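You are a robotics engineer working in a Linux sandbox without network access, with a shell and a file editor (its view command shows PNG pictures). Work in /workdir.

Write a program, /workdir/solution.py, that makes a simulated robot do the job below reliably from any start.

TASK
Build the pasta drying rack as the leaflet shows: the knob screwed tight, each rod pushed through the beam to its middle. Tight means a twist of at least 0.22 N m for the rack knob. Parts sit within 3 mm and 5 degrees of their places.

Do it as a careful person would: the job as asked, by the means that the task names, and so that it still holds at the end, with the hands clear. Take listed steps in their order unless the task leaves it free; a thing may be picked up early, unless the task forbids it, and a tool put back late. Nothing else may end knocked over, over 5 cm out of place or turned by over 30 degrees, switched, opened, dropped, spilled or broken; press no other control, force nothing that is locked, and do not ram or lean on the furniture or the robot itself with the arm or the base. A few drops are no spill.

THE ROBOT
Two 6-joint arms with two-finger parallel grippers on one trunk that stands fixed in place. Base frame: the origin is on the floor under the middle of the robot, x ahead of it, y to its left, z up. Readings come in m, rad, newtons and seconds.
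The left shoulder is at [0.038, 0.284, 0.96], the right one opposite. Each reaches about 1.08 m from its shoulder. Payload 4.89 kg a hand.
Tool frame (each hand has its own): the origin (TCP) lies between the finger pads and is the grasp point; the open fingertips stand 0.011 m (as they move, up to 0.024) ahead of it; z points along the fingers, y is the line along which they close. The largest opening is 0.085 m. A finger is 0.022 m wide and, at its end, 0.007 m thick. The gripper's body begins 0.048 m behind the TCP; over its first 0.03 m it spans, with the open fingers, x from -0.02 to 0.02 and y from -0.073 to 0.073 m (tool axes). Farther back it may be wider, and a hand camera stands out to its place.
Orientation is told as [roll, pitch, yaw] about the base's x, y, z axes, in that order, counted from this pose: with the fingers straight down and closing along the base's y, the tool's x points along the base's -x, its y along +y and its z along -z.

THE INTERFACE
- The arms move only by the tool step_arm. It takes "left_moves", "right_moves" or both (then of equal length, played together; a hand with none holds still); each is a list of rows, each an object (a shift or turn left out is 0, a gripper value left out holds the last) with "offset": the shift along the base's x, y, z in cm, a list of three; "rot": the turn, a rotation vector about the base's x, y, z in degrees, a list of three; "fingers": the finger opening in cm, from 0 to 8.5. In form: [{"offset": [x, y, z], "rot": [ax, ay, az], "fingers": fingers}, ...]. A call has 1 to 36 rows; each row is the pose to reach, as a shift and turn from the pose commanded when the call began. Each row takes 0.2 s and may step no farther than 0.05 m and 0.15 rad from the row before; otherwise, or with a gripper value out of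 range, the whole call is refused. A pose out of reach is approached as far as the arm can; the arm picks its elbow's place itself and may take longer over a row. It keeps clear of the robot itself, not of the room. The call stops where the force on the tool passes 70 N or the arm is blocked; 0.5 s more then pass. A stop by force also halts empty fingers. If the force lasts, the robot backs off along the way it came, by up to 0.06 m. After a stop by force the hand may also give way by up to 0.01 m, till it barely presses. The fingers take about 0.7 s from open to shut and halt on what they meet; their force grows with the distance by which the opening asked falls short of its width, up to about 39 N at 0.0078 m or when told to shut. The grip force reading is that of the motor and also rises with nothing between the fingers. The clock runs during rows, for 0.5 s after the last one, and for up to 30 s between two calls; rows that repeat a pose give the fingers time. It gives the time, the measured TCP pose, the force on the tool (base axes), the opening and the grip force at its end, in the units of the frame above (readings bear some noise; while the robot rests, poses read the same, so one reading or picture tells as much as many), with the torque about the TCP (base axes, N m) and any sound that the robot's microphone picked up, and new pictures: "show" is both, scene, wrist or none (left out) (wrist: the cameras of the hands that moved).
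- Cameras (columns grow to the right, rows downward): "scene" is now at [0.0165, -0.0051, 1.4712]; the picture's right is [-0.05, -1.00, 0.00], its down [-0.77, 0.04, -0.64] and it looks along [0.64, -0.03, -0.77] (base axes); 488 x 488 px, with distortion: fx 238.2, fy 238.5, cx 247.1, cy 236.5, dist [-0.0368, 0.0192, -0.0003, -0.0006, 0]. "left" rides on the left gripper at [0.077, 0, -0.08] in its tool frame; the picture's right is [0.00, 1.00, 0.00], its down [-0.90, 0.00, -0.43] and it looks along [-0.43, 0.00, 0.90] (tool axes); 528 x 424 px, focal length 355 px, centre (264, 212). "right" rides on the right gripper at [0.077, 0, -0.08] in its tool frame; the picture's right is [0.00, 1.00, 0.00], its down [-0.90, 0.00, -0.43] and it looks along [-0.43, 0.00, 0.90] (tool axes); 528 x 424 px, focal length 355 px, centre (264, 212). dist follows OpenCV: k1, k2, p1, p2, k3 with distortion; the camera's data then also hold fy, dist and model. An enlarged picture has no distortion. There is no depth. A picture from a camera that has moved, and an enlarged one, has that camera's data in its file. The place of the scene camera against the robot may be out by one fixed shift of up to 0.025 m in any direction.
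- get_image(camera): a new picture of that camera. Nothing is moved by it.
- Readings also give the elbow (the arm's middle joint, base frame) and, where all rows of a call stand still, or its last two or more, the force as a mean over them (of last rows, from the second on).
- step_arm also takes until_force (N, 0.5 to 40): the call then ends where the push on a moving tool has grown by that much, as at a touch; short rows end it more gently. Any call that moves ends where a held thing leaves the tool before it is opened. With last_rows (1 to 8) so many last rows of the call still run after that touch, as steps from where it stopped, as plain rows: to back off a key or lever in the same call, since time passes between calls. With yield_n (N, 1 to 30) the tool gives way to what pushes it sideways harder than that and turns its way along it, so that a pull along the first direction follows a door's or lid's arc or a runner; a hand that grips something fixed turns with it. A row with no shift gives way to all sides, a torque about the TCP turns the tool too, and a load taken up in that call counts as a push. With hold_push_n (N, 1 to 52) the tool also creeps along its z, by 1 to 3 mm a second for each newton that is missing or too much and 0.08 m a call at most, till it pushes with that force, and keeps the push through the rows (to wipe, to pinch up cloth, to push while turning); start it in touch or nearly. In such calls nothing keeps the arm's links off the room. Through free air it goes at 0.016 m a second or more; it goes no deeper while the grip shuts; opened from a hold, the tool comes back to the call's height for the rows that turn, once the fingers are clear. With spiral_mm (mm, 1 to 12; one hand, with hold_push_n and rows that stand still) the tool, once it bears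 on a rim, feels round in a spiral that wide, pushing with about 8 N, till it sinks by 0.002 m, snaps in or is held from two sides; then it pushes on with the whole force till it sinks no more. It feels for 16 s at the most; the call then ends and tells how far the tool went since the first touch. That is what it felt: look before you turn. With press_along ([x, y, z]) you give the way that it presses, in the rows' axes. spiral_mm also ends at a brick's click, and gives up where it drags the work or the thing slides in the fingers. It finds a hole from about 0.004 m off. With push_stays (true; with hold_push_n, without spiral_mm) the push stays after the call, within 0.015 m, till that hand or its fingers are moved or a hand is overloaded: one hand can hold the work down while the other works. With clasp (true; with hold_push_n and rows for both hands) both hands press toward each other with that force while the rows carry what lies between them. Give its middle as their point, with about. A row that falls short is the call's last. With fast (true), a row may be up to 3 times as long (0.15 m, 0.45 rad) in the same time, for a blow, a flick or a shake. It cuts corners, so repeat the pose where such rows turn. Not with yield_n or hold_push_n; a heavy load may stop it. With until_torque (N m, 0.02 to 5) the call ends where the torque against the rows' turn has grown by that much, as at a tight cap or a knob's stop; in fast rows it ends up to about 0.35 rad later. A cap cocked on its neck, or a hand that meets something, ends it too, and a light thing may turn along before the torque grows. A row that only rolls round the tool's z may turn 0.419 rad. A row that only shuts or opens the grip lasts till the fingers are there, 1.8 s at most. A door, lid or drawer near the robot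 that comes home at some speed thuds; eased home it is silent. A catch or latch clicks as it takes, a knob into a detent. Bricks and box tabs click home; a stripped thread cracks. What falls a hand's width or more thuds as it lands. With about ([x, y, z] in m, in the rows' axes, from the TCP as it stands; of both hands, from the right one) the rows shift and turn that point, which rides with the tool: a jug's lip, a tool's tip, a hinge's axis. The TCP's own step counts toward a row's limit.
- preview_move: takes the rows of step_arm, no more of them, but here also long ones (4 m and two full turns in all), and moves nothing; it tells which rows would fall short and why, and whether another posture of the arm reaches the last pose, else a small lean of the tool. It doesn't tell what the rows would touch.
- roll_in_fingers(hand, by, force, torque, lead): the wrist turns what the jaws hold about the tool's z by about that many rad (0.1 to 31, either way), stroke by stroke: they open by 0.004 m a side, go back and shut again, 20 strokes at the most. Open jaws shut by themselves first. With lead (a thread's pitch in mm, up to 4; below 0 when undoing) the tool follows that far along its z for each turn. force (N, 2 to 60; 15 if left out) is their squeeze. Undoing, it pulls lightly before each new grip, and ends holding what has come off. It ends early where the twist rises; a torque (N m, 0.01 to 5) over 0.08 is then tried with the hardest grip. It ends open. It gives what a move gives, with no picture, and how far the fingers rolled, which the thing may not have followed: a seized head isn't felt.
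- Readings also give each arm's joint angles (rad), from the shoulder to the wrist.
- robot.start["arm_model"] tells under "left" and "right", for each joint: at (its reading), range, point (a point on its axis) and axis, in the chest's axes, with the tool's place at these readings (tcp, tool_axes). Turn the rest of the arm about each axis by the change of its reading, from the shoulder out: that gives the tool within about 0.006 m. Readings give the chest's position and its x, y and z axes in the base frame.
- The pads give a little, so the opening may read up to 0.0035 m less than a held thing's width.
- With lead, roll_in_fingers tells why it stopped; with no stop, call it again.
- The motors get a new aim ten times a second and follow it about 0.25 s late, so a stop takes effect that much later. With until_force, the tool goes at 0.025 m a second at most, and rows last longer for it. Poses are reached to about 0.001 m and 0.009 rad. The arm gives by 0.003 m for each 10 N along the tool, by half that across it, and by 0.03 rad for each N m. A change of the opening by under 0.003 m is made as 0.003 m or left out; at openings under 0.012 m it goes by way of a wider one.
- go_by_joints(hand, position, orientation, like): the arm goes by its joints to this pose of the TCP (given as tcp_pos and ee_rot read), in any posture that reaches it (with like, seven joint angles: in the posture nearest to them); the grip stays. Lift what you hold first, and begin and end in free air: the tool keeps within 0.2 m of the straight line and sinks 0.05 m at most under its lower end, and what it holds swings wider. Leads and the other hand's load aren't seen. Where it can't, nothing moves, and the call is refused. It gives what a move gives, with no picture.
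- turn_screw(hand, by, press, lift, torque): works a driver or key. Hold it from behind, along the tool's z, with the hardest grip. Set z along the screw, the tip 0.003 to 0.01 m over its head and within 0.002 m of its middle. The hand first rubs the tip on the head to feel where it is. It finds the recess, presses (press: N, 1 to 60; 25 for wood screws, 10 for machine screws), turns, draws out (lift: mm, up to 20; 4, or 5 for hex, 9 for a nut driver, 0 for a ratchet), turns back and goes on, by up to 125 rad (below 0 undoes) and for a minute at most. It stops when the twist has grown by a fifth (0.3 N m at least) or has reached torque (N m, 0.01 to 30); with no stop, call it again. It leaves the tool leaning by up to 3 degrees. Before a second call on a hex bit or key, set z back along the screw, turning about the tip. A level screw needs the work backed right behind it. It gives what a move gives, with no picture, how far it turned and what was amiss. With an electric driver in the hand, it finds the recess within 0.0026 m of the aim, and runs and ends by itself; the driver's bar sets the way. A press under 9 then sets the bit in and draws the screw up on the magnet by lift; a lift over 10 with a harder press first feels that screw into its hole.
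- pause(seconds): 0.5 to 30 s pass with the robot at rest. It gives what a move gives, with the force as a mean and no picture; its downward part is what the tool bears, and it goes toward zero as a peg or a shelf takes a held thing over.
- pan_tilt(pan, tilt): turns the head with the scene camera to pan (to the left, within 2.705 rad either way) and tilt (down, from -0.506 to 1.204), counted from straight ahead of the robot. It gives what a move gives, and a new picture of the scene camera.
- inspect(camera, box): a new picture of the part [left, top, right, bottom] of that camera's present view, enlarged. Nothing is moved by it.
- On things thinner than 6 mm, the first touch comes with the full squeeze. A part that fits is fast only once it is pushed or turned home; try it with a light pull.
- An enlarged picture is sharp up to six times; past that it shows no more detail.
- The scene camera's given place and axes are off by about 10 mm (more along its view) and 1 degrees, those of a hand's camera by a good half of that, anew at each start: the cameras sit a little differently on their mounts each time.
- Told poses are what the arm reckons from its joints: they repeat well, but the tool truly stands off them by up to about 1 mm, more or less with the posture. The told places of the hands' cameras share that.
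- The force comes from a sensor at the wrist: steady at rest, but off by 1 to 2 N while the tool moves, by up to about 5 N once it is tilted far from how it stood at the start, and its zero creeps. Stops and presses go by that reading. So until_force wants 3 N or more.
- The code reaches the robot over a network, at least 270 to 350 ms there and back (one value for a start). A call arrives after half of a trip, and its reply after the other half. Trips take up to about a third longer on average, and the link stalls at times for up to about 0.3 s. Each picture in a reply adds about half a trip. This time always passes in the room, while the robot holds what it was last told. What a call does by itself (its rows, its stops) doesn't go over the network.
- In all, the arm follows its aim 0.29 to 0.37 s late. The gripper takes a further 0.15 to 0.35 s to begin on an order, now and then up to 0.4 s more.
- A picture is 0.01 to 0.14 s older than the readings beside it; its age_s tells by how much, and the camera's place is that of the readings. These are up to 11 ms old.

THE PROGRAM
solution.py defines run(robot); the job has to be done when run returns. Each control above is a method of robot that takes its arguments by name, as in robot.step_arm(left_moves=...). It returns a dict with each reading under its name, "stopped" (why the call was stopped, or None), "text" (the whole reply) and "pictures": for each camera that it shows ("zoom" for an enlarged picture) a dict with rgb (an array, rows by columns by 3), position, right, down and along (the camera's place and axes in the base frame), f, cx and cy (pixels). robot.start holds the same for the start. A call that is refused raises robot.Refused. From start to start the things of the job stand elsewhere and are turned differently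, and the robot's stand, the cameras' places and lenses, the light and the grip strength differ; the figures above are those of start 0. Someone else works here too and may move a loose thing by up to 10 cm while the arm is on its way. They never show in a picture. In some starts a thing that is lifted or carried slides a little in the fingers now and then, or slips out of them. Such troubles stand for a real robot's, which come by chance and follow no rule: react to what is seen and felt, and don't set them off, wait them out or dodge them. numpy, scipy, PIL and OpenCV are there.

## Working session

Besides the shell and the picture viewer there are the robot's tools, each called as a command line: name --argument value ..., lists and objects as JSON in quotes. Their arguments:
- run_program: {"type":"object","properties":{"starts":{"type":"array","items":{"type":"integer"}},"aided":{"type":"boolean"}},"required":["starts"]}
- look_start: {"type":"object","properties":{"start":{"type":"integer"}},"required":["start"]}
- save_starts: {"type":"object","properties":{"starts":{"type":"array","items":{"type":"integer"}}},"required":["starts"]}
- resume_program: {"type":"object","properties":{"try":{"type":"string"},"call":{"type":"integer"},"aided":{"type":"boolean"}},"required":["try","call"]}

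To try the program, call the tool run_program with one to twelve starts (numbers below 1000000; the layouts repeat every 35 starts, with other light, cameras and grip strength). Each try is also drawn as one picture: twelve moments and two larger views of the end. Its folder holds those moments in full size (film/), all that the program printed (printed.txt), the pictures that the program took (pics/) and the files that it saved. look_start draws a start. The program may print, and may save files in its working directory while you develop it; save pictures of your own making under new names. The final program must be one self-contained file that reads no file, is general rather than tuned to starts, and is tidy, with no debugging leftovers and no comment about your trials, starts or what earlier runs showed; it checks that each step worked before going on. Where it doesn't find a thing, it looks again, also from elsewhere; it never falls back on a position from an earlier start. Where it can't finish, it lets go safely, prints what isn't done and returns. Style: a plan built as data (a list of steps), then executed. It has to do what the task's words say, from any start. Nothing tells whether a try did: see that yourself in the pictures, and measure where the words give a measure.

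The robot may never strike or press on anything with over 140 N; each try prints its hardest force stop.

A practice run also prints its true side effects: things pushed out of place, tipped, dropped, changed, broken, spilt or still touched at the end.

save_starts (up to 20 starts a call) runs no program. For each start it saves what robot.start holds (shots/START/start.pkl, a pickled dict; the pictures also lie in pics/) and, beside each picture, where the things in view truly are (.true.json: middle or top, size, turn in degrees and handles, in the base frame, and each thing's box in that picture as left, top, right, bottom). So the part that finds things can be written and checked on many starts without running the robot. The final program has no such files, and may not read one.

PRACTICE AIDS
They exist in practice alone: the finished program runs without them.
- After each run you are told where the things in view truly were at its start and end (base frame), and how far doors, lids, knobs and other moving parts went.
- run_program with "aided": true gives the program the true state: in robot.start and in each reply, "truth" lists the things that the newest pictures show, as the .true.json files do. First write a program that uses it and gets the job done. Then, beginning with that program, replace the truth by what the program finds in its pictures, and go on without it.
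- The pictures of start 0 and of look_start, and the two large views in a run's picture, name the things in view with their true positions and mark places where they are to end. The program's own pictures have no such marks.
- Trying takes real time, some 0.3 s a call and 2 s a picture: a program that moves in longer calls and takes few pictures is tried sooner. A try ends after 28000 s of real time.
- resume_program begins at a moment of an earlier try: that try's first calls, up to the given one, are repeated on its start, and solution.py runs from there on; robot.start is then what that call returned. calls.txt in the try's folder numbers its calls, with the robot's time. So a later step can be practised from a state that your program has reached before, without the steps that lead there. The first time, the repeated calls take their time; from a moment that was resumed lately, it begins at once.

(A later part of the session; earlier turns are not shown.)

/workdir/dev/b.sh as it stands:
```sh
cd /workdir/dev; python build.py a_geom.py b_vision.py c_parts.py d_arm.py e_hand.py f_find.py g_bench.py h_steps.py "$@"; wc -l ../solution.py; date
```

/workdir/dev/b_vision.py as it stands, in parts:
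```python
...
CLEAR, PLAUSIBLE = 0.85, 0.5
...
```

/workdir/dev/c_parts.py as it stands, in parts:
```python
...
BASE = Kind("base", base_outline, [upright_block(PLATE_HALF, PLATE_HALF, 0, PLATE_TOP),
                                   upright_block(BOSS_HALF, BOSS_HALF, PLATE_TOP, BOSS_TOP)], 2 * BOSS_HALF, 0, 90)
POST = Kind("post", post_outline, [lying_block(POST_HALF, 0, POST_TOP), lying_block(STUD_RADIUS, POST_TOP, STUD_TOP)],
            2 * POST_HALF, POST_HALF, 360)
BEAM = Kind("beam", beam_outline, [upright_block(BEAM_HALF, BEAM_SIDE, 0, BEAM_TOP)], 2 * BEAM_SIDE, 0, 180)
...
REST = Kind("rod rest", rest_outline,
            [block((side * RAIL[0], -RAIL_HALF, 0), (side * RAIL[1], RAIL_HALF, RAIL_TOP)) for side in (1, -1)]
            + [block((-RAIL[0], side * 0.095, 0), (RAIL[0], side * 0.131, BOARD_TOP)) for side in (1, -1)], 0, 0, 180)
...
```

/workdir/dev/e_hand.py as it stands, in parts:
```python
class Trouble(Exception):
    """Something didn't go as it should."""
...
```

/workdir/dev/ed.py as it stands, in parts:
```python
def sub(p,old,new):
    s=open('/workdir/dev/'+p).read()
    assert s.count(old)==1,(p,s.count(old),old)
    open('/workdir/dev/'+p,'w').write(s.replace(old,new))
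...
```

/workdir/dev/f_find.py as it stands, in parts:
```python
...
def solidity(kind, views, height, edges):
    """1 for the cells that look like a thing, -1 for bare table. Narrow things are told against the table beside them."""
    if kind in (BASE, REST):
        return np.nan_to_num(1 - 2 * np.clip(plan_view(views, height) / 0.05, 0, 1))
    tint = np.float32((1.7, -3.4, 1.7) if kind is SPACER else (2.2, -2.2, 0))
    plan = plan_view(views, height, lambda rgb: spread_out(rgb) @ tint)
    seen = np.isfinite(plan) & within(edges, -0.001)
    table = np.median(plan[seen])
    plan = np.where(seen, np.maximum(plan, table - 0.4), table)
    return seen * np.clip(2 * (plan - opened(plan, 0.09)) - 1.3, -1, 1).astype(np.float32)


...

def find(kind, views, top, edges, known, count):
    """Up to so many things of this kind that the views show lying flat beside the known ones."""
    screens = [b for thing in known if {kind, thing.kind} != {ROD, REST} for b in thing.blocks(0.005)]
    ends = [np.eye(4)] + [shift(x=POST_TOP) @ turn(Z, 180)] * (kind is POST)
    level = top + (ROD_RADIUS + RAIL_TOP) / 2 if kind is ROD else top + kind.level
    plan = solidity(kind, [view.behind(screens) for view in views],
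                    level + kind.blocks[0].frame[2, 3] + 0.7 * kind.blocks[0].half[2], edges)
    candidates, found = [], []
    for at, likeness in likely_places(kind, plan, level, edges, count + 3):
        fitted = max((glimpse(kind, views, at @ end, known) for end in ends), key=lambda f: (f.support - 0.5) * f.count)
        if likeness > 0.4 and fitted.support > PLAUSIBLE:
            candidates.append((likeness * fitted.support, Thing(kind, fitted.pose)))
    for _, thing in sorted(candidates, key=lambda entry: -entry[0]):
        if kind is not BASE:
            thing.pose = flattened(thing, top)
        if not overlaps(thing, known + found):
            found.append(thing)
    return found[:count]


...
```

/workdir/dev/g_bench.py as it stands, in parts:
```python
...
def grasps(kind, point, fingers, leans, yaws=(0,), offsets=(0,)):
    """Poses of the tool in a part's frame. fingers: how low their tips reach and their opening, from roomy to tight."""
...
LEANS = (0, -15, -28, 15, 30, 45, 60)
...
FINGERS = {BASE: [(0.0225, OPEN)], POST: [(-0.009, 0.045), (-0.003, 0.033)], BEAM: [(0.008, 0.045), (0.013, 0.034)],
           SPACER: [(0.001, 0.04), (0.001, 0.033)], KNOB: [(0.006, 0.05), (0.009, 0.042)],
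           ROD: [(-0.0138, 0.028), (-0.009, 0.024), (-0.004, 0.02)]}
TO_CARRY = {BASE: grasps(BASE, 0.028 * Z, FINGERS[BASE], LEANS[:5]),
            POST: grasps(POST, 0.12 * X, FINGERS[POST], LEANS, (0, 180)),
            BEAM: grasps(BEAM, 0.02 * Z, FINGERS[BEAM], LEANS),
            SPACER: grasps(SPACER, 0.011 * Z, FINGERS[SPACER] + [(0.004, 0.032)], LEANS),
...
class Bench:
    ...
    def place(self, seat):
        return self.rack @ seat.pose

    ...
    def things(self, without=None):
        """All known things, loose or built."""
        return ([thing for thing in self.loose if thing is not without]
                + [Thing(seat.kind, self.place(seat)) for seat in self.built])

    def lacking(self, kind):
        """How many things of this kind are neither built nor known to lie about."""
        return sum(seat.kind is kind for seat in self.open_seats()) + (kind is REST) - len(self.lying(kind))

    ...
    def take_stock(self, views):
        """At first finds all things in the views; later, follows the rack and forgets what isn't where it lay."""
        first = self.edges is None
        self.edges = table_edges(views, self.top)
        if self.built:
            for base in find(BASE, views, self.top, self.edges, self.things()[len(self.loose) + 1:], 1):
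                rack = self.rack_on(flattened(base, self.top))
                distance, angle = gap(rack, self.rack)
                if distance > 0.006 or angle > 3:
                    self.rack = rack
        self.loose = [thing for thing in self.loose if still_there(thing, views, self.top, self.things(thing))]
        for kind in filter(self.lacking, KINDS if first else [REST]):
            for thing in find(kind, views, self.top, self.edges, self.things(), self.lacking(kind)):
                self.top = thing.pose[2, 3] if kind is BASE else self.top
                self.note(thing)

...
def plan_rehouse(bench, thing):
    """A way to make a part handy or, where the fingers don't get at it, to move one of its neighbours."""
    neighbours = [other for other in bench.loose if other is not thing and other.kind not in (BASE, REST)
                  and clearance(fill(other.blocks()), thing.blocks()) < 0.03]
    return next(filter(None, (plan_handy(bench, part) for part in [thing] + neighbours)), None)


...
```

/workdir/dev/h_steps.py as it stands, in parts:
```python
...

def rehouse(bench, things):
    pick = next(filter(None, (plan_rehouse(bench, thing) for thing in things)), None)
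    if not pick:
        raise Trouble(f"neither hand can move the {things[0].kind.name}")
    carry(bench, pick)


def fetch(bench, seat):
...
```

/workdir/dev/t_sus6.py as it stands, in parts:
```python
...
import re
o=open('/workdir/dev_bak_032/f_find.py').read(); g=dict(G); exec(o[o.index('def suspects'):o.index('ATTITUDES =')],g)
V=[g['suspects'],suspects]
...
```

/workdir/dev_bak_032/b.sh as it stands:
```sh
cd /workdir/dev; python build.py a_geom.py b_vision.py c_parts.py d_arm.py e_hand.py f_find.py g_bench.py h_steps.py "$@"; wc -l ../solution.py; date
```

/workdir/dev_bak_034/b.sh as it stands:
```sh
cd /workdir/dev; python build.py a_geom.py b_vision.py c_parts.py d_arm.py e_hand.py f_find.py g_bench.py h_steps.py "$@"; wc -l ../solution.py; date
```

```bash
cd /workdir/dev; sed -n 330,650p h_steps.py
```

```text
    close_on(hand, ROD, place, grasp)
    hand.held = None
    level, home = (bench.place(seat) @ shift(x=hold + x) @ inv(hand.grip) for x in (offset, 0))
    hand.straight([level] * 3 + [home], 0.003, rest=2, until_force=5)
    hand.let_go(grasp.opening)


# ---------------------------------------------------------------- the steps
# Each returns True once it has found its work done; else it is called again.

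LOOKOUTS = [[("right", (0.76, -0.33, 1.14), 0, 0), ("left", (0.76, 0.33, 1.14), 0, 0),
             ("left", (0.72, 0.03, 1.14), 0, 0)],
            [("left", (0.6, 0.3, 1.14), -20, 0), ("left", (0.85, 0.35, 1.1), -40, -10),
             ("right", (0.6, -0.25, 1.14), 20, 0), ("right", (0.85, -0.2, 1.12), 40, -10)]]
OFF_MIDDLE, OFF_SQUARE = 0.0012, 0.3   # m, degrees


def free_hands(bench):
    """Draws back from close work and lays down what is still held."""
    for side in ("right", "left"):
        hand = bench.hands[side]
        if hand.steadying:
            hand.let_go(0.06)
        way_out, hand.way_out = hand.way_out, None
        if hand.held:
            hand.set_fingers(0)
            hand.check_load()
        if way_out is not None:
            hand.straight(way_out, 0.008)
        if hand.held:
            lay_down(bench, hand)
    return True


def calibrate(bench, side):
    y = np.sign(PARKS[side][1, 3])
    places = [hand_pose((0.7, 0.5 * y, 0.9), 0, 20), hand_pose((0.65, 0.25 * y, 0.9), 0, 20),
              hand_pose((0.45, 0.4 * y, 1.0), 0, 20)]
    if not any(bench.go(side, tool, avoid=bench.clutter()).calibrate() for tool in places):
        raise Trouble(f"the {side} camera doesn't make out its fingers")
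    return True


def check_seat(bench, seat):
    """Sees whether a part that was lost on its way has fallen into its seat, or lies by it."""
    if seat.kind is ROD:
        bench.built += [seat] * (rod_offsets(bench, [seat], bench.place(seat)) != [None])
        return
    thing = examine(bench, seat.kind, bench.place(seat))
    if thing:
        off, axis = inv(bench.place(seat)) @ thing.pose, 0 if seat.kind.period else 2
        if norm(off[:3, 3]) < seat.rest + 0.004 and off[axis, axis] > (0.998 if seat.kind.period else 0.98):
            bench.built.append(seat)
        else:
            bench.loose.append(thing)


def search(bench, kind, views, formerly, tried):
    """Examines the places where a lost thing may be till it is found."""
    scene = kind, views, bench.top, bench.edges, bench.things()
    places = [thing.pose for thing in find(*scene, bench.lacking(kind))]
    places += [flattened(thing, bench.top) for thing in formerly if thing.kind is kind and thing not in bench.loose]
    for at in places + suspects(*scene):
        if bench.lacking(kind) and not any(other.kind is kind and np.less(gap(other.pose, at), (0.012, 4)).all()
                                           for other in tried):
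            tried.append(Thing(kind, at))
            thing = examine(bench, kind, at)
            if thing:
                bench.note(Thing(kind, flattened(thing, bench.top)) if lies_flat(thing, bench.top) else thing)


def survey(bench):
    def lost():
        return [kind for kind in KINDS if kind is not REST and bench.lacking(kind)]

    views, tried, formerly = [], [], bench.loose
    for lookouts in LOOKOUTS:
        views += [bench.go(side, hand_pose(*view), OPEN, bench.clutter()).look() for side, *view in lookouts]
        bench.take_stock(views)
        for seat in bench.open_seats()[:1] if bench.built and not tried else []:
            if seat.kind in lost():
                check_seat(bench, seat)
        for kind in lost():
            search(bench, kind, views, formerly, tried)
        if bench.strays() or not lost():
            break
    else:
        raise Trouble(f"not to be found: {', '.join(kind.name for kind in lost())}")
    if bench.built == [BASE_SEAT]:
        bench.loose, bench.built = bench.things(), []
    return True


def tidy(bench):
    strays = bench.strays()
    if strays:
        pick = next(filter(None, (plan_right(bench, thing) for thing in strays)), None)
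        if not pick:
            raise Trouble(f"neither hand gets at the fallen {strays[0].kind.name}")
        carry(bench, pick)
        survey(bench)
    return not strays


def gauge(bench):
    (base,) = bench.lying(BASE)
    pick = cheapest(plan_take(bench, side, base, grasp, bench.surroundings(base))
                    for side in PARKS for grasp in TO_CARRY[BASE])
    if not pick:
        raise Trouble("neither hand reaches the base")
    locate(bench, bench.go(pick.side, base.pose @ pick.spin @ pick.grasp.tool @ shift(z=-HOVER), OPEN), base, 0.005)
    change, bench.top = base.pose[2, 3] - bench.top, base.pose[2, 3]
    for thing in bench.loose:
        if thing is not base:
            thing.pose = shift(z=change) @ thing.pose
    return True


def choose_site(bench):
    """Where the left hand reaches the rack's top and the right one its holes: where the base is, if that will do."""
    def good(site):
        return workable(bench, site @ inv(BASE_SEAT.pose))

    if bench.built:
        return True
    (base,) = bench.lying(BASE)
    grid = lattice((0.09, 0.015), (0.15, 0.015), None, None, None, (30, 10))
    costs = norm(grid[:, :3, 3], axis=1) / 0.05 + np.abs(grid[:, 1, 0]) * 3
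    sites = shift(0.76, 0.06, bench.top) @ grid[np.argsort(costs)] @ turn(Z, -45)
    footprints = carried(sites, fill(BASE.blocks, 0.03))
    fixed = [b for thing in bench.lying(REST) + bench.lying(ROD) for b in thing.blocks()]
    sites = sites[(bench.inside(footprints) > 0) & (clearance(footprints, fixed) > 0.03)]
    here = [site for site in base.pose @ spins(BASE)[0] if abs(wrap(heading(site[:, 0]) + 45)) < 35 and good(site)]
    site = next(iter(here), None) if here else next((s for s in sites if good(shift(x=0.01) @ s) and good(s)), None)
    if site is None:
        raise Trouble("there is no site for the rack within reach")
    bench.rack = site @ inv(BASE_SEAT.pose)
    return True


def on_site(bench):
    return bench.built or gap(bench.rack_on(bench.lying(BASE)[0].pose), bench.rack)[0] < 0.008


def clear_site(bench):
    in_the_way = [thing for thing in bench.loose if thing.kind not in (BASE, REST)
                  and clearance(fill(thing.blocks()), BASE_SEAT.blocks(bench.rack)) < 0.02]
    if on_site(bench) or not in_the_way:
        return True
    rehouse(bench, in_the_way)
    return False


def place_base(bench):
    if bench.built:
        return True
    if not on_site(bench):
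        (base,) = bench.lying(BASE)
        pick = plan_carry(bench, base, bench.place(BASE_SEAT) @ spins(BASE)[0], np.zeros(4))
        if not pick:
            spots, costs = free_spots(bench, BASE, base, bench.rack[:3, 3])
            pick = plan_carry(bench, base, spots, costs) if len(spots) else None
        if not pick:
            raise Trouble("neither hand can move the base")
        carry(bench, pick)
        locate(bench, bench.hands[pick.side], bench.lying(BASE)[0])
        return False
    (base,) = bench.lying(BASE)
    bench.loose.remove(base)
    bench.rack, bench.built = bench.rack_on(base.pose), [BASE_SEAT]
    return True


def lay_out(bench):
    """Lays the parts for the post and its top where the left hand can take them beside the growing rack."""
    awkward = [thing for seat in before(ROD_SEATS[0]) if seat not in bench.built and not plan_fetch(bench, seat)
               for thing in bench.lying(seat.kind)]
    pick = next(filter(None, (plan_rehouse(bench, thing) for thing in awkward)), None)
    if pick:
        carry(bench, pick)
    return not pick


def mount(bench, seat):
    if seat in bench.built:
        return True
    grasp, hand = fetch(bench, seat), bench.hands[seat.side]
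    if not grasp:
        return False
    lower(bench, seat)
    bench.built.append(seat)
    if seat is KNOB_SEAT and norm(hand.grip[:2, 3]) < 0.001 and norm(hand.grip[:2, 2]) < 0.03:
        run_down(hand)
    else:
        hand.let_go(grasp.opening + 0.008)
    return True


def tighten(bench, seat):
    grasp = TO_BUILD[KNOB][0]
    over = shift(z=0.035) @ bench.place(seat) @ grasp.tool
    hand = bench.go(seat.side, over @ shift(y=SIDE_STEP), OPEN)
    knob = pose(sight(bench, hand, over, KNOB.outline, bench.place(seat))[:3, 3], bench.place(seat)[:3, :3])
    hand.glide(over)
    close_on(hand, KNOB, knob, grasp)
    if knob[2, 3] > bench.place(seat)[2, 3] + 0.0025:
        run_down(hand)
        return False
    hand.held = None
    tight = wring(hand)
    hand.let_go(grasp.opening)
    return tight


def push_rod(bench, seat):
    if seat not in bench.built:
        grasp = fetch(bench, seat)
        if not grasp:
            return False
        offset = thread(bench, seat)
        bench.built.append(seat)
        bench.hands[seat.side].let_go(grasp.opening)
        centre(bench, seat, offset)
    offset = measure_rod(bench, seat)
    if offset is None:
        bench.built.remove(seat)
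        raise Trouble("a rod isn't in its hole")
    if abs(offset) > OFF_MIDDLE:
        centre(bench, seat, offset)
    return abs(offset) <= OFF_MIDDLE


def check_rods(bench):
    offsets = rod_offsets(bench, ROD_SEATS, bench.rack @ turn(Z, 90) @ shift(-0.02, 0, 0.05))
    doubtful = [seat for seat, offset in zip(ROD_SEATS, offsets) if offset is None or abs(offset) > 1.25 * OFF_MIDDLE]
    return all([push_rod(bench, seat) for seat in doubtful])


def square_up(bench):
    """Turns the post, as far as the play in its socket allows, till the beam lies square to the base."""
    steady_rack(bench)
    left, right = bench.hands["left"], bench.go("right", bench.rack @ SQUARE_VIEW, OPEN)
    for _ in range(4):
        view = right.look()
        find_beam(bench, view)
        upright = pose(bench.rack[:3, 3]) @ turn(Z, heading(bench.rack[:, 0]))
        base = track(BASE.outline, [view.behind(bench.blocks(BASE_SEAT, 0.002) + left.blocks(left.angles))],
                     upright @ BASE_SEAT.pose, (0.005, 0.005, 0.003, 0.3, 0.3, 2), 0.005,
                     lattice((0.012, 0.002), (0.012, 0.002), None, None, None, (4, 1)))
        skew = wrap(heading(base.pose[:, 0]) - heading(upright[:, 0]))
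        if base.quality < PLAUSIBLE or abs(skew) < OFF_SQUARE:
            break
        left.glide(pose(left.target[:3, 3], (turn(Z, np.clip(skew, -3, 3)) @ left.target)[:3, :3]), 0.002, rest=2)
    return True


def park(bench):
    for side in ("right", "left"):
        bench.park(side)
    return True


# ---------------------------------------------------------------- the plan

# A renewed step is done anew after any trouble.
Step = namedtuple("Step", "title action arguments renewed", defaults=((), False))

PLAN = [
    Step("free the hands", free_hands, renewed=True),
    Step("find how the left camera sits", calibrate, ["left"]),
    Step("find how the right camera sits", calibrate, ["right"]),
    Step("find the parts", survey, renewed=True),
    Step("set right what has fallen", tidy, renewed=True),
    Step("measure the table's height", gauge),
    Step("choose a site for the rack", choose_site, renewed=True),
    Step("clear the site", clear_site, renewed=True),
    Step("set the base on the site", place_base, renewed=True),
    Step("lay the parts ready", lay_out, renewed=True),
    Step("stand the post in the socket", mount, [POST_SEAT]),
    Step("lay the beam on the post", mount, [BEAM_SEAT]),
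    Step("put the spacer ring on the stud", mount, [SPACER_SEAT]),
    Step("screw the knob on", mount, [KNOB_SEAT]),
    Step("tighten the knob", tighten, [KNOB_SEAT]),
    *[Step(f"push the {which} {pair} rod to its middle", push_rod, [seat])
      for (pair, which), seat in zip(product(("inner", "middle", "outer"), ("first", "second")), ROD_SEATS)],
    Step("check all rods", check_rods),
    Step("square the beam to the base", square_up),
    Step("take the hands away", park),
]
ROUNDS, ATTEMPTS, PATIENCE = 8, 6, 14   # calls in one attempt at a step; failed attempts at one step; in all


def attempt(robot, bench, step):
    try:
        if any(step.action(bench, *step.arguments) for _ in range(ROUNDS)):
            return True
        print(f"{step.title}: it doesn't come right")
    except (Trouble, robot.Refused) as trouble:
        print(f"{step.title}: {trouble}")
    except (ValueError, IndexError, cv2.error) as error:
        print(f"{step.title}: it can't be worked out ({error})")
    return False


def run(robot):
    bench, todo, failed = Bench(robot), list(PLAN), []
    while todo and len(failed) < PATIENCE and failed.count(todo[0]) < ATTEMPTS:
        if attempt(robot, bench, todo[0]):
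            todo.pop(0)
        else:
            failed.append(todo[0])
            todo = [step for step in PLAN if step in todo or step.renewed]
    if not todo:
        print("The rack is built.")
        return
    for step in (PLAN[0], PLAN[-1]):
        any(attempt(robot, bench, step) for _ in range(3))
    print("Not done:", "; ".join(step.title for step in todo if not step.renewed))
```

```bash
cd /workdir/dev; cat ed.py; cat t_first3.py; cat t_first2.py; grep -n "PLAUSIBLE =" *.py | head -3; cat /tmp/first3.txt | cut -c1-140 | tail -40
```

```text
def sub(p,old,new):
    s=open('/workdir/dev/'+p).read()
    assert s.count(old)==1,(p,s.count(old),old)
    open('/workdir/dev/'+p,'w').write(s.replace(old,new))
def between(p,a,b,new):
    s=open('/workdir/dev/'+p).read()
    assert s.count(a)==1,(p,s.count(a),a)
    i=s.index(a); j=s.index(b,i+1) if b else len(s)
    open('/workdir/dev/'+p,'w').write(s[:i]+new+s[j:])
"""candidates of the first survey against the truth"""
from t_first2 import *
B=pickle.load(open('/workdir/first_truth.pkl','rb')); imgs=[]
ns=list(map(int,sys.argv[1:])) or sorted(B); out={}
for n in ns:
    vs=views_of(n); L,top,_,_=B[n]; edges=table_edges(vs,0.74); line=[]; row=[]
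    truth=[Thing(KN[k],p) for k,p,s in L]
    for kind in KINDS[2:]:
        known=[t for t in truth if KINDS.index(t.kind)<KINDS.index(kind)]; mine=[t for t in truth if t.kind is kind]
        screens=[b for t in known if {kind,t.kind}!={ROD,REST} for b in t.blocks(0.005)]
        ends=[np.eye(4)]+[shift(x=POST_TOP)@turn(Z,180)]*(kind is POST)
        level=top+(ROD_RADIUS+RAIL_TOP)/2 if kind is ROD else top+kind.level
        plan=solidity(kind,[v.behind(screens) for v in vs],level+kind.blocks[0].frame[2,3]+0.7*kind.blocks[0].half[2],edges)
        if kind in (BEAM,ROD,SPACER): row.append(((plan[50:]+1)*127).astype(np.uint8))
        good={}; bad=[(0,0)]
        for at,l in likely_places(kind,plan,level,edges,len(mine)+3):
            f=max((glimpse(kind,vs,at@e,known) for e in ends),key=lambda f:(f.support-0.5)*f.count)
            hit=[k for k,t in enumerate(mine) if norm((t.pose-f.pose)[:2,3])<0.012]
            if hit: good[hit[0]]=max(good.get(hit[0],(0,0)),(l,f.support),key=np.prod)
            elif f.support>0.5 and not overlaps(Thing(kind,f.pose),known+(mine if kind is ROD else [])): bad.append((l,f.support))
        g=min(good.values(),key=np.prod) if len(good)==len(mine) else (0,0); b=max(bad,key=np.prod)
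        out[n,kind.name]=(*g,*b)
        line.append('%s %.2f/%.2f|%.2f/%.2f%s'%(kind.name[:4],*g,*b,' !!' if np.prod(g)<1.3*np.prod(b) or g[0]<0.45 or g[1]<0.7 else ''))
    print(n,'  '.join(line),flush=True); imgs.append(np.hstack(row))
if sys.argv[1:]: cv2.imwrite('/workdir/pics/m.png',np.vstack(imgs))
else: pickle.dump(out,open('/tmp/first3.pkl','wb'))
from vl import *
D=pickle.load(open('/workdir/first.pkl','rb'))
def views_of(n): return [View(dict(rgb=r,f=f,cx=c[0],cy=c[1]),cam,tool,placed(tool,finger_screens(OPEN))) for r,f,c,cam,tool in D[n][1]]
def stock(vs):
    top=0.74; edges=table_edges(vs,top); known=[]; sc=[]
    for kind in KINDS:
        ts=find(kind,vs,top,edges,known,6 if kind is ROD else 1)
        if kind is BASE and ts: top=ts[0].pose[2,3]
        sc+=[glimpse(kind,vs,t.pose,known).support for t in ts]; known+=ts
    area=np.mean(np.max(GRID@edges[:,:2].T+edges[:,2],-1)<0)*0.71*1.5
    return [(t.kind.name,t.pose,s) for t,s in zip(known,sc)],top,edges,area
if __name__=='__main__':
    out={}
    for n in (map(int,sys.argv[2:]) if sys.argv[2:] else sorted(D)): out[n]=stock(views_of(n))
    pickle.dump(out,open(f'/tmp/stock_{sys.argv[1]}.pkl','wb'))
b_vision.py:181:CLEAR, PLAUSIBLE = 0.85, 0.5
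1 beam 0.82/0.91|0.50/0.58  post 0.80/0.97|0.56/0.78  rod 0.62/0.97|0.55/0.57  knob 0.94/0.95|0.73/0.69  spac 0.97/0.95|0.38/0.57
2 beam 0.77/0.95|0.00/0.00  post 0.73/1.00|0.00/0.00  rod 0.61/0.98|0.55/0.72  knob 0.98/0.94|0.35/0.62  spac 0.94/0.92|0.00/0.00
3 beam 0.93/0.88|0.58/0.76  post 0.85/0.97|0.00/0.00  rod 0.69/0.83|0.55/0.63  knob 0.98/0.94|0.48/0.71  spac 0.95/0.85|0.00/0.00
4 beam 0.71/0.97|0.42/0.59  post 0.80/0.99|0.52/0.50  rod 0.59/0.99|0.54/0.67  knob 0.91/0.92|0.60/0.69  spac 0.94/0.85|0.36/1.00
5 beam 0.59/0.95|0.00/0.00  post 0.86/0.76|0.60/0.56  rod 0.61/0.97|0.00/0.00  knob 0.96/0.93|0.35/0.51  spac 0.96/0.87|0.00/0.00
6 beam 0.78/0.92|0.50/0.61  post 0.80/0.92|0.52/0.78  rod 0.62/0.96|0.53/0.55  knob 0.97/0.97|0.60/0.68  spac 0.89/0.97|0.37/0.64
7 beam 0.56/1.00|0.00/0.00  post 0.83/0.94|0.61/0.74  rod 0.65/0.91|0.56/0.66  knob 0.98/0.92|0.00/0.00  spac 0.90/0.97|0.39/0.53
8 beam 0.83/0.99|0.51/0.56  post 0.84/0.95|0.00/0.00  rod 0.62/0.97|0.55/0.53  knob 0.97/1.00|0.00/0.00  spac 0.92/0.95|0.00/0.00
9 beam 0.86/0.97|0.50/0.58  post 0.82/0.93|0.00/0.00  rod 0.63/0.92|0.00/0.00  knob 0.96/0.95|0.37/0.56  spac 0.91/0.86|0.38/0.75
10 beam 0.83/1.00|0.50/0.54  post 0.80/0.95|0.62/0.75  rod 0.62/0.87|0.00/0.00  knob 0.97/0.84|0.73/0.50  spac 0.90/0.83|0.00/0.00
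11 beam 0.85/0.94|0.00/0.00  post 0.86/0.92|0.00/0.00  rod 0.62/0.97|0.54/0.64  knob 0.97/0.94|0.59/0.69  spac 0.95/0.95|0.00/0.00
12 beam 0.73/0.98|0.50/0.60  post 0.88/0.77|0.00/0.00  rod 0.61/0.97|0.56/0.65  knob 0.95/0.91|0.49/0.62  spac 0.95/0.84|0.38/0.60
13 beam 0.57/0.91|0.00/0.00  post 0.83/0.98|0.00/0.00  rod 0.62/0.97|0.54/0.52  knob 0.97/0.94|0.66/0.65  spac 0.94/0.84|0.00/0.00
15 beam 0.82/0.91|0.00/0.00  post 0.85/0.74|0.00/0.00  rod 0.63/0.98|0.59/0.68  knob 0.96/0.95|0.37/0.64  spac 0.97/0.95|0.00/0.00
16 beam 0.91/0.99|0.82/0.55  post 0.91/0.87|0.62/0.70  rod 0.63/0.97|0.55/0.54  knob 0.89/0.96|0.61/0.61  spac 0.94/0.88|0.37/0.63
20 beam 0.77/0.90|0.45/0.54  post 0.81/0.95|0.00/0.00  rod 0.62/0.95|0.00/0.00  knob 0.93/0.93|0.66/0.57  spac 0.94/0.88|0.45/0.52
21 beam 0.77/0.93|0.52/0.55  post 0.84/0.95|0.00/0.00  rod 0.64/0.98|0.57/0.70  knob 0.94/0.90|0.00/0.00  spac 0.95/0.92|0.41/0.66
22 beam 0.77/1.00|0.44/0.57  post 0.77/0.97|0.00/0.00  rod 0.58/0.98|0.53/0.53  knob 0.96/0.96|0.71/0.64  spac 0.95/0.91|0.50/0.61
23 beam 0.83/1.00|0.51/0.60  post 0.87/0.99|0.63/0.78  rod 0.67/0.88|0.00/0.00  knob 0.97/0.96|0.50/0.67  spac 0.96/0.87|0.38/0.57
24 beam 0.83/0.97|0.46/0.57  post 0.88/0.97|0.00/0.00  rod 0.62/1.00|0.55/0.62  knob 0.96/1.00|0.00/0.00  spac 0.94/0.98|0.44/0.58
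25 beam 0.53/0.60|0.00/0.00 !!  post 0.52/0.99|0.00/0.00  rod 0.59/0.95|0.53/0.59  knob 0.74/0.97|0.67/0.62  spac 0.96/0.98|0.00/0.00
26 beam 0.77/0.91|0.00/0.00  post 0.86/0.89|0.58/0.74  rod 0.61/0.98|0.55/0.54  knob 0.98/0.94|0.50/0.72  spac 0.93/0.98|0.40/0.59
27 beam 0.77/0.99|0.47/0.54  post 0.80/0.97|0.00/0.00  rod 0.62/0.96|0.54/0.52  knob 0.92/0.95|0.00/0.00  spac 0.95/0.88|0.51/0.54
28 beam 0.77/0.83|0.00/0.00  post 0.71/0.70|0.50/0.55  rod 0.62/0.97|0.00/0.00  knob 0.94/0.90|0.57/0.64  spac 0.90/0.85|0.00/0.00
29 beam 0.60/0.94|0.76/0.53  post 0.86/0.97|0.00/0.00  rod 0.61/0.96|0.56/0.68  knob 0.96/0.96|0.42/0.70  spac 0.94/0.97|0.38/0.85
30 beam 0.81/0.97|0.00/0.00  post 0.85/0.93|0.00/0.00  rod 0.61/0.96|0.52/0.60  knob 0.96/0.96|0.69/0.61  spac 0.93/0.85|0.00/0.00
31 beam 0.80/0.99|0.00/0.00  post 0.77/0.97|0.00/0.00  rod 0.60/0.96|0.53/0.51  knob 0.98/0.94|0.00/0.00  spac 0.96/0.90|0.51/0.55
32 beam 0.71/0.91|0.00/0.00  post 0.85/0.98|0.58/0.55  rod 0.63/0.97|0.58/0.67  knob 0.94/0.95|0.51/0.65  spac 0.95/0.89|0.00/0.00
33 beam 0.71/0.97|0.00/0.00  post 0.78/0.96|0.00/0.00  rod 0.62/0.97|0.53/0.68  knob 0.97/0.96|0.61/0.64  spac 0.92/0.94|0.00/0.00
34 beam 0.75/0.89|0.00/0.00  post 0.84/1.00|0.62/0.73  rod 0.63/0.96|0.56/0.60  knob 0.96/0.88|0.00/0.00  spac 0.95/0.94|0.00/0.00
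39 beam 0.69/0.98|0.41/0.57  post 0.85/0.96|0.00/0.00  rod 0.58/0.96|0.54/0.51  knob 0.87/0.90|0.79/0.59  spac 0.97/0.84|0.36/0.54
40 beam 0.61/0.93|0.00/0.00  post 0.88/0.78|0.00/0.00  rod 0.62/0.98|0.53/0.59  knob 0.95/0.94|0.00/0.00  spac 0.96/0.86|0.00/0.00
45 beam 0.86/0.99|0.53/0.56  post 0.87/0.98|0.60/0.53  rod 0.66/0.87|0.53/0.52  knob 0.97/0.89|0.57/0.59  spac 0.90/0.89|0.00/0.00
46 beam 0.86/0.85|0.00/0.00  post 0.79/0.94|0.60/0.76  rod 0.62/0.97|0.00/0.00  knob 0.96/0.93|0.53/0.52  spac 0.92/0.82|0.00/0.00
47 beam 0.71/1.00|0.51/0.57  post 0.85/0.96|0.00/0.00  rod 0.64/0.89|0.53/0.53  knob 0.96/0.94|0.52/0.65  spac 0.90/0.88|0.00/0.00
48 beam 0.59/0.88|0.00/0.00  post 0.89/0.94|0.57/0.68  rod 0.64/1.00|0.60/0.67  knob 0.96/0.94|0.38/0.65  spac 0.92/0.99|0.00/0.00
49 beam 0.85/1.00|0.52/0.75  post 0.83/0.97|0.60/0.72  rod 0.62/0.97|0.00/0.00  knob 0.95/1.00|0.58/0.64  spac 0.94/0.86|0.51/0.50
50 beam 0.69/0.94|0.00/0.00  post 0.72/0.90|0.54/0.51  rod 0.64/0.92|0.56/0.61  knob 0.97/0.94|0.53/0.56  spac 0.88/0.94|0.00/0.00
51 beam 0.86/0.97|0.53/0.68  post 0.88/0.94|0.59/0.74  rod 0.71/0.83|0.55/0.51  knob 0.89/0.94|0.00/0.00  spac 0.94/0.99|0.00/0.00
52 beam 0.92/0.98|0.56/0.59  post 0.84/0.93|0.00/0.00  rod 0.68/0.81|0.55/0.69  knob 0.96/0.94|0.53/0.55  spac 0.94/1.00|0.00/0.00
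```

```bash
cd /workdir/dev; cat e_hand.py | sed -n 1,235p
```

```text
class Trouble(Exception):
    """Something didn't go as it should."""


@dataclass(eq=False)
class Thing:
    kind: Kind
    pose: np.ndarray

    def blocks(self, grow=0.0):
        return placed(self.pose, self.kind.blocks, grow)


def camera_pose(picture):
    axes = np.array([picture["right"], picture["down"], picture["along"]]).T
    return pose(picture["position"], Rotation.from_matrix(axes).as_matrix())


def steps_between(a, b, step):
    distance, angle = gap(a, b)
    count = int(max(distance / step, angle / min(6.0, 300 * step))) + 1
    return [between(a, b, (k + 1) / count) for k in range(count)]


TRUNK = block((-0.3, -0.36, 0), (0.2, 0.36, 1.6))


class Hand:
    """One arm with its gripper and camera. Its poses count as the camera's told place has them."""

    def __init__(self, robot, readings, side):
        self.robot, self.readings, self.side = robot, readings, side
        self.arm = Arm(readings["arm_model"][side], readings["chest position"])
        self.lens, self.mount, self.offset, self.aim = None, NOMINAL_MOUNT, np.eye(4), self.told
        self.held = None      # the kind of thing in the fingers
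        self.grip = None      # its pose in the tool's frame
        self.home = None      # the place that it was taken from
        self.way_out = None   # the pose to draw back to from close work
        self.steadying = False   # it holds the post of the rack
        self.in_vain = []     # poses at which it failed to take a thing

    def call(self, control, **arguments):
        reply = getattr(self.robot, control)(**arguments)
        self.readings.update(reply)
        return reply

    def read(self, name):
        return np.array(self.readings[f"{self.side}_{name}"])

    @property
    def told(self):
        return pose(self.read("tcp_pos"), Rotation.from_euler("xyz", self.read("ee_rot")).as_matrix()) @ DOWN

    @property
    def tool(self):
        return self.told @ self.offset

    @property
    def target(self):
        return self.aim @ self.offset

    @property
    def opening(self):
        return float(np.clip(self.read("opening"), 0, OPEN))

    @property
    def angles(self):
        return self.read("joint angles")[self.arm.joints]

    def load(self, tool, grow=0.0):
        """The blocks of the held thing, with the tool at this pose."""
        return placed(tool @ self.grip, self.held.blocks, grow) if self.held else []

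    def blocks(self, angles):
        """Blocks round this arm, for the other one to keep away from."""
        (tool,), (balls,) = self.arm.follow(angles[None])
        hand = [block((-0.045, -0.045, -0.25), (0.1, 0.045, -0.07)),
                block((-0.02, -0.075, -0.08), (0.02, 0.075, 0.024))]
        return [Block(pose(ball[:3]), np.full(3, 0.055)) for ball in balls] + placed(tool, hand)

    def room(self, angles, opening, blocks, load=()):
        """How far arm, hand and load keep from the blocks and from the robot itself at each row of joint angles."""
        tools, arm = self.arm.follow(angles)
        hand = carried(tools, np.vstack([hand_balls(opening), *load]))
        apart = norm(hand[:, 5:, None, :3] - arm[:, None, :8, :3], axis=-1) - hand[:, 5:, None, 3]
        return np.min([clearance(np.concatenate([arm, hand], 1), blocks), apart.min((1, 2)) - 0.04,
                       clearance(hand, [TRUNK])], 0)

    def effort(self, tools, opening, blocks, margin=0.002):
        """How awkward each of these poses is for the arm; endless where it lacks the reach or the room."""
        angles, _ = self.arm.solve(tools)
        slack = np.minimum(angles - self.arm.low, self.arm.high - angles).min(1)
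        good = slack > 0.15
        if good.any():
            good[good] = self.room(angles[good], opening, blocks) > margin
        return np.where(good, 0.3 * np.abs(angles[:, 5]) + 2 * np.maximum(0.5 - slack, 0), np.inf)

    def play(self, tools, opening=None, **options):
        """Takes the tool through these poses, a row each. Returns why it stopped short, if it did."""
        for first in range(0, len(tools), 26):
            way = [tool @ inv(self.offset) for tool in tools[first:first + 26]]
            rows = [{"offset": (100 * (to[:3, 3] - self.aim[:3, 3])).tolist(),
                     "rot": np.degrees(rotvec(to @ inv(self.aim))).tolist()} for to in way]
            if opening is not None:
                rows[0]["fingers"] = 100 * opening
            stopped = self.call("step_arm", **{f"{self.side}_moves": rows}, **options)["stopped"]
            if stopped:
                fine = [p for a, b in zip([self.aim] + way, way) for p in steps_between(a, b, 0.0002)]
                self.aim = min(fine, key=lambda p: norm(p[:3, 3] - self.read("tcp_pos")))
            else:
                self.aim = way[-1]
            distance, angle = gap(self.aim, self.told)
            if distance > 0.012 or angle > 4:
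                self.aim, stopped = self.told, stopped or "fell short"
            self.check_load()
            if stopped:
                return stopped
        return None

    def straight(self, goal, step=0.02, rest=0, **options):
        """Goes straight to a pose, or from each to the next of several."""
        way = [self.target, *np.reshape(goal, (-1, 4, 4))]
        rows = [p for a, b in zip(way, way[1:]) for p in steps_between(a, b, step)]
        return self.play(rows + way[-1:] * rest, **options)

    def glide(self, goal, step=0.02, rest=0, opening=None):
        """The same through free air."""
        stopped = self.straight(goal, step, rest, opening=opening)
        if stopped:
            raise Trouble(f"the {self.side} hand was stopped: {stopped}")

    def travel(self, goal, blocks, opening=None):
        """Goes to a pose by a way that keeps clear of the blocks."""
        (end,), (reached,) = self.arm.solve([goal])
        if not reached:
            raise Trouble(f"the {self.side} arm doesn't reach there")
        load = fill(self.load(np.eye(4)), 0.025) if self.held else ()
        widest = max(self.opening, opening or 0)
        start = self.angles
        least = self.room(np.array([start, end]), widest, blocks, load) - 0.002
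        if least[1] < -0.005:
            raise Trouble(f"there is no room for the {self.side} hand")

        def spaced(a, b):
            return np.linspace(a, b, 2 + int(norm(b - a) / 0.02))

        def free(a, b):
            angles = spaced(a, b)
            needed = np.minimum(least[0] + 0.05 * norm(angles - start, axis=1),
                                least[1] + 0.05 * norm(angles - end, axis=1))
            return (np.all((angles >= np.minimum(self.arm.low, start)) & (angles <= np.maximum(self.arm.high, start)))
                    and np.all(self.room(angles, widest, blocks, load) > np.minimum(needed, 0.03)))

        way = find_route(start, end, free)
        if way is None:
            raise Trouble(f"the {self.side} arm finds no way")
        rows = []
        for a, b in zip(way, way[1:]):
            tools = self.arm.follow(spaced(a, b))[0]
            spans = np.array([gap(p, q) for p, q in zip(tools, tools[1:])]) / (0.035, 6.0)
            count = int(spans.max() * len(spans)) + 1
            rows += [*self.arm.follow(np.linspace(a, b, count + 1)[1:])[0], tools[-1]]
        self.way_out = None
        stopped = self.play(rows[:-2] + [goal] * 3, opening)
        self.aim = self.told
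        if stopped:
            raise Trouble(f"the {self.side} arm was stopped on its way: {stopped}")

    def settle(self, goal, point, way):
        """Comes up to the goal along this way, and again with a better aim till the tool's point is on its line."""
        for _ in range(4):
            self.play(steps_between(self.target, pose(-0.007 * way) @ goal, 0.02)
                      + [pose(-0.0035 * way) @ goal, goal, goal])
            miss = apply(goal, point) - apply(self.tool, point)
            miss -= (miss @ way) * way
            if not 0.0003 < norm(miss) < 0.005:
                break
            self.aim = pose(-0.9 * miss) @ self.aim

    def set_fingers(self, opening):
        self.call("step_arm", **{f"{self.side}_moves": [{"fingers": 100 * opening}]})

    def check_load(self):
        if self.held and self.opening < self.held.width - 0.006:
            name, self.held = self.held.name, None
            raise Trouble(f"the {name} slipped out of the fingers")

    def let_go(self, opening):
        """Opens the fingers and draws them back."""
        self.held, self.steadying = None, False
        self.set_fingers(opening)
        self.aim = self.told
        self.way_out = self.target @ shift(z=-0.06)
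        self.glide(self.way_out)

    def picture(self, box=None):
        if box is None:
            return self.call("get_image", camera=self.side)["pictures"][self.side]
        return self.call("inspect", camera=self.side, box=[int(b) for b in box])["pictures"]["zoom"]

    def calibrate(self):
        """Finds how the camera sits on the hand, from pictures of the empty fingers."""
        shots = []
        for opening, close_up in ((0.06, False), (0.04, True), (0.025, True), (OPEN, False)):
            self.call("step_arm", **{f"{self.side}_moves": [{"fingers": 100 * opening}] * 7})
            if not shots:
                self.lens = self.picture()
            height, width = self.lens["rgb"].shape[:2]
            box = (width / 4, height / 2, 3 * width / 4, height) if close_up else None
            shots.append((self.picture(box) if shots else self.lens, self.opening))
        self.mount, support = find_mount(shots)
        return support > PLAUSIBLE

    def look(self, blocks=None):
        """A view from the hand's camera; if blocks are given, enlarged to just hold them."""
        box = None
        if blocks:
            whole = View(self.lens, self.tool @ self.mount)
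            pixels = np.clip(whole.pixels(fill(blocks, 0.05)[:, :3]), 0, whole.size)
            share = np.clip(np.max((pixels.max(0) - pixels.min(0) + 12) / whole.size), 0.2, 1)
            corner = np.clip((pixels.max(0) + pixels.min(0) - share * whole.size) / 2, 0, (1 - share) * whole.size)
            box = np.r_[corner, corner + share * whole.size] if share < 0.9 else None
        picture = self.picture(box)
        tool = camera_pose(picture) @ inv(NOMINAL_MOUNT)
        self.offset = inv(self.told) @ tool
        return View(picture, tool @ self.mount, tool, placed(tool, finger_screens(self.opening)))

    def regard(self, *views):
        """Measures how the held thing sits in the fingers."""
        fitted = find_grip(self.held, self.grip, views or [self.look(self.load(self.tool, 0.006))])
        if fitted.quality > PLAUSIBLE:
            self.grip = fitted.pose @ self.grip
        return fitted.quality > PLAUSIBLE
```

```bash
cd /workdir/dev; cat > /tmp/e1.py <<'EOF'
import sys; sys.path.insert(0,'/workdir/dev')
from ed import *
sub('f_find.py','''def find(kind, views, top, edges, known, count):
    """Up to so many things of this kind that the views show lying flat beside the known ones."""''',
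'''def find(kind, views, top, edges, known, count, support=PLAUSIBLE):
    """Up to so many things of this kind that the views show, with this support, lying flat beside the known ones."""''')
sub('f_find.py','if likeness > 0.4 and fitted.support > PLAUSIBLE:','if likeness > 0.4 and fitted.support > support:')
sub('f_find.py','''"""1 for the cells that look like a thing, -1 for bare table. Narrow things are told against the table beside them."""''',
'''"""1 for cells that look like a thing, -1 for bare table. Narrow things are told against the table beside them."""''')
sub('g_bench.py','''            for thing in find(kind, views, self.top, self.edges, self.things(), self.lacking(kind)):
''','''            support = PLAUSIBLE if kind in (BASE, REST) else 0.7
            for thing in find(kind, views, self.top, self.edges, self.things(), self.lacking(kind), support):
''')
sub('g_bench.py','''"""At first finds all things in the views; later, follows the rack and forgets what isn't where it lay."""''',
'''"""At first finds what the views show plainly; later, follows the rack and forgets what isn't where it lay."""''')
sub('g_bench.py','POST: grasps(POST, 0.12 * X, FINGERS[POST], LEANS, (0, 180)),','POST: grasps(POST, 0.12 * X, FINGERS[POST], LEANS, (0, 180), (0, 0.06, -0.06)),')
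sub('g_bench.py','BEAM: grasps(BEAM, 0.02 * Z, FINGERS[BEAM], LEANS),','BEAM: grasps(BEAM, 0.02 * Z, FINGERS[BEAM], LEANS, offsets=(0, 0.07, -0.07)),')
sub('h_steps.py','''def rehouse(bench, things):
    pick = next(filter(None, (plan_rehouse(bench, thing) for thing in things)), None)
    if not pick:
        raise Trouble(f"neither hand can move the {things[0].kind.name}")
''','''def rehouse(bench, things):
    """Moves one of these parts to a better place. If there is no way, the first is forgotten, to be sought anew."""
    pick = next(filter(None, (plan_rehouse(bench, thing) for thing in things)), None)
    if not pick:
        bench.loose.remove(things[0])
        raise Trouble(f"neither hand can move the {things[0].kind.name}")
''')
EOF
python /tmp/e1.py; python lint.py; grep -n "POST_TOP\b.*=\|^POST\b\|^BEAM\b\|^HOLES\|^ROD_HALF\|ROD_RADIUS.*=" c_parts.py | head; wc -l /tmp/first3.txt; cat t_138.py; cat t_214.py
```

```text
unused run
unused arg base_outline eye
unused arg rest_outline eye
lines 2160 >120: 0 >130: 0
8:POST_HALF, POST_TOP, STUD_TOP, STUD_RADIUS = 0.012, 0.235, 0.277, 0.003
10:HOLES, HOLE_HEIGHT, HOLE_RADIUS, BORE_RADIUS = (0.04, -0.04, 0.08, -0.08, 0.12, -0.12), 0.017, 0.00535, 0.0035
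14:ROD_RADIUS, ROD_HALF, BAND_HALF, ROD_CHAMFER, ROD_FLAT = 0.005, 0.1201, 0.013, 0.0025, 0.0034
124:POST = Kind("post", post_outline, [lying_block(POST_HALF, 0, POST_TOP), lying_block(STUD_RADIUS, POST_TOP, STUD_TOP)],
126:BEAM = Kind("beam", beam_outline, [upright_block(BEAM_HALF, BEAM_SIDE, 0, BEAM_TOP)], 2 * BEAM_SIDE, 0, 180)
48 /tmp/first3.txt
from cl import *
run='032_start138'; top=0.738
class R: start=pickle.load(open('/workdir/shots/208/start.pkl','rb'))
b=Bench(R); b.top=top
vs=[cv(run,n,n[4:]) for n in ('168_right','171_left','173_left')]
b.edges=table_edges(vs,top)
b.rack=shift(0.819,0.150,top+POST_TOP+SOCKET_FLOOR)@turn(Z,-45); b.built=SEATS[:2]
for kind in (REST,ROD,KNOB,SPACER):
    for t in find(kind,vs,top,b.edges,b.things(),6 if kind is ROD else 1): b.note(t)
beam=recognise(BEAM,[cv(run,'183_left','left'),cv(run,'185_zoom','left')],shift(0.85,0.28,top)@turn(Z,4),b.things())
print(P6(beam.pose)); b.note(beam)
p=plan_right(b,beam); print(p.cost,p.side,'take',P6(beam.pose@p.spin@p.grasp.tool),'goal',P6(p.goal),'tool',P6(p.goal@p.grasp.tool))
h=b.hands[p.side]; a,_=h.arm.solve([shift(z=0.06)@beam.pose@p.spin@p.grasp.tool,shift(z=0.05)@p.goal@p.grasp.tool]); print(a)
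print(h.arm.follow(np.linspace(a[0],a[1],10))[0][:,:3,3])
from t_first2 import *
from cl import cv,names
imgs=[]
for n in (214,209,211):
    run=f'034_start{n}'; ns=[q for q in names(run)[11:] if 'zoom' not in q][:3]; vs=[cv(run,q,q[4:]) for q in ns]
    D[n]=(run,[(v.rgb.astype(np.uint8),v.f,v.centre+0.5,v.camera,v.tool) for v in vs])
    L,top,edges,_=stock(vs); print(n,top)
    for k,p,s in L: print('  ',k,p[:3,3],round(heading(p[:,0])),round(float(s),2))
    known=[Thing(KN[k],p) for k,p,s in L if k in('base','rod rest')]
    for kind in (BEAM,POST):
        screens=[b for t in known for b in t.blocks(0.005)]
        plan=solidity([v.behind(screens) for v in vs], top+kind.level+kind.blocks[0].frame[2,3]+0.7*kind.blocks[0].half[2])
        for at,l in likely_places(kind,plan,top+kind.level,edges,4): print('    ',kind.name,at[:3,3],round(heading(at[:,0])),l,np.round(glimpse(kind,vs,at,known)[1:],2))
    imgs.append(cv2.resize(((plan+1)*127).astype(np.uint8),None,fx=2,fy=2))
cv2.imwrite('/workdir/pics/m.png',np.vstack(imgs))
pickle.dump(D,open('/workdir/first.pkl','wb'))
```

```bash
cd /workdir/dev; export OMP_NUM_THREADS=1 OPENBLAS_NUM_THREADS=1; sh b.sh; cat dry.py | head -80; time python dry.py 0 2>&1 | tail -5; wc -l /tmp/first3.txt; grep '!!' /tmp/first3.txt
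```

```text
2180 ../solution.py
"""Runs the program against a perfect kinematic robot without pictures, on the surveyed layouts."""
import sys,os,pickle,time,traceback
G={}; exec(compile(''.join(open(f'/workdir/dev/{f}.py').read() for f in 'a_geom b_vision c_parts d_arm e_hand f_find g_bench h_steps'.split()),'sol','exec'),G); globals().update(G)
np.set_printoptions(precision=3,suppress=True,linewidth=170)
KN={k.name:k for k in KINDS}
class Fake:
    class Refused(Exception): pass
    def __init__(s,rd):
        s.start=rd; s.rd=dict(rd); s.arm={h:Arm(rd['arm_model'][h],rd['chest position']) for h in('left','right')}
        s.T={h:pose(rd[h+'_tcp_pos'],Rotation.from_euler('xyz',rd[h+'_ee_rot']).as_matrix())@DOWN for h in s.arm}
        s.t=0; s.pics=0; s.width=0; s.tq=0; s.notes=[]; s.floor=None; s.least=9
    def reply(s,**k):
        for h,T in s.T.items():
            s.rd[h+'_tcp_pos']=T[:3,3].tolist(); s.rd[h+'_ee_rot']=Rotation.from_matrix((T@DOWN)[:3,:3]).as_euler('xyz').tolist()
            s.rd[h+'_joint angles']=np.insert(s.arm[h].solve([T])[0][0],2,0).tolist(); s.rd[h+'_torque']=[0,0,s.tq]; s.rd[h+'_mean force']=[0,0,0]
        s.t+=0.85
        return {**s.rd,'stopped':None,'text':'',**k}
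    def step_arm(s,**kw):
        for h in s.T:
            T0=s.T[h]; assert len(kw.get(h+'_moves',[]))<=36
            for r in kw.get(h+'_moves',[]):
                T=pose(T0[:3,3]+np.array(r.get('offset',[0,0,0]))/100,cv2.Rodrigues(np.radians(r.get('rot',[0.,0,0])))[0]@T0[:3,:3])
                d,a=gap(T,s.T[h]); assert d<0.05 and a<8.59,(d,a)
                s.t+=max(0.2,d/0.025 if 'until_force' in kw else 0)
                if 'hold_push_n' in kw: s.tq+=a*0.01
                q,ok=s.arm[h].solve([T])
                if not ok[0]: s.notes.append(f'OUT OF REACH {h} {T[:3,3]} {q}')
                s.least=min(s.least,q[0,2])
                s.T[h]=T
                if 'fingers' in r: s.rd[h+'_opening']=r['fingers']/100 or (0.024 if h=='left' and T[2,2]>-0.3 else s.width)
        return s.reply()
    def pause(s,**kw): return s.reply()
    def roll_in_fingers(s,**kw): s.t+=160; return s.reply(stopped='twist')
    def pic(s,h):
        C=s.T[h]@NOMINAL_MOUNT; s.pics+=1; s.t+=0.5
        return dict(rgb=np.zeros((424,528,3),np.uint8),f=355,cx=264,cy=212,position=C[:3,3],right=C[:3,0],down=C[:3,1],along=C[:3,2])
    def get_image(s,camera): return dict(pictures={camera:s.pic(camera)},text='',stopped=None)
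    def inspect(s,camera,box): return dict(pictures={'zoom':s.pic(camera)},text='',stopped=None)
G['track']=lambda o,v,guess,*a:Fit(guess,1.0,1.0,100)
G['rod_offset']=lambda *a:0.0
G['find_mount']=lambda shots:(NOMINAL_MOUNT,1.0)
_close,_carry=close_on,carry
def P(T): return '(%.2f %.2f %d)'%(T[0,3],T[1,3],heading(T[:,0]))
def dry(st,lay=None,verbose=False):
    lay=lay or pickle.load(open(f'/workdir/dev/lay/{st}.pkl','rb'))
    r=Fake(pickle.load(open(f'/workdir/shots/{st}/start.pkl','rb'))); B=[]; snaps=[]
    def stock(b,views):
        if b.edges is None:
            B.append(b); b.top,b.edges,b.back=lay['top'],lay['edges'],lay['back']; b.loose=[Thing(KN[n],p) for n,p in lay['loose']]
            snaps.append([(t.kind.name,t.pose) for t in b.loose])
        elif b.rack is not None and not b.built and not b.lying(BASE): b.loose.append(Thing(BASE,b.place(BASE_SEAT)))
        return []
    Bench.take_stock=stock
    def close(hand,kind,place,grasp):
        r.width=kind.width; r.tq=0; _close(hand,kind,place,grasp)
        tilt=np.degrees(np.arccos(min(1,-hand.tool[2,2])))+0.3
        if kind is ROD: r.notes.append('r%d%s'%(tilt,'' if grasp.opening>0.025 else '!%d'%(1000*grasp.opening)))
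        elif grasp.opening<FINGERS[kind][0][1]: r.notes.append('tight')
        if kind is POST and abs(tilt-45)<1 and B[0].built and len(snaps)==1: snaps.append([(t.kind.name,t.pose) for t in B[0].loose]+[('base',B[0].place(BASE_SEAT))])
    def car(b,p):
        r.notes.append('%s:%s%d>%s'%(p.thing.kind.name[:4],p.side[0],np.degrees(np.arccos(-p.grasp.tool[2,2])),P(p.goal))); _carry(b,p)
    G['close_on'],G['carry']=close,car
    out=[]; G['print']=lambda *a:out.append(' '.join(map(str,a)))
    t0=time.process_time(); run(r)
    print(st,'t%d pics%d cpu%d elbow%.2f'%(r.t,r.pics,time.process_time()-t0,r.least),'site',P(B[0].rack) if B[0].rack is not None else None,*r.notes[:16],*[o for o in out[:3] if 'is built' not in o],flush=True)
    pickle.dump((snaps,lay['edges']),open(f'/tmp/snap{st}.pkl','wb'))
    return not out[:-1] and 'is built' in out[-1]
if __name__=='__main__':
    for st in map(int,sys.argv[1:]): dry(st)
0 t830 pics90 cpu8 elbow0.51 site (0.76 0.06 -45) beam:l0>(0.83 0.30 0) post:l0>(0.97 0.39 165) knob:l0>(0.92 0.21 0) base:l0>(0.76 0.06 -45) r32 r33 r32 r33 r32 r33 r32 r33 r35 r33 r33!24 r33
56 /tmp/first3.txt
25 beam 0.53/0.60|0.00/0.00 !!  post 0.52/0.99|0.00/0.00  rod 0.59/0.95|0.53/0.59  knob 0.74/0.97|0.67/0.62  spac 0.96/0.98|0.00/0.00
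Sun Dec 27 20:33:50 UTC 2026
real	0m8.864s
user	0m8.639s
sys	0m0.076s
```

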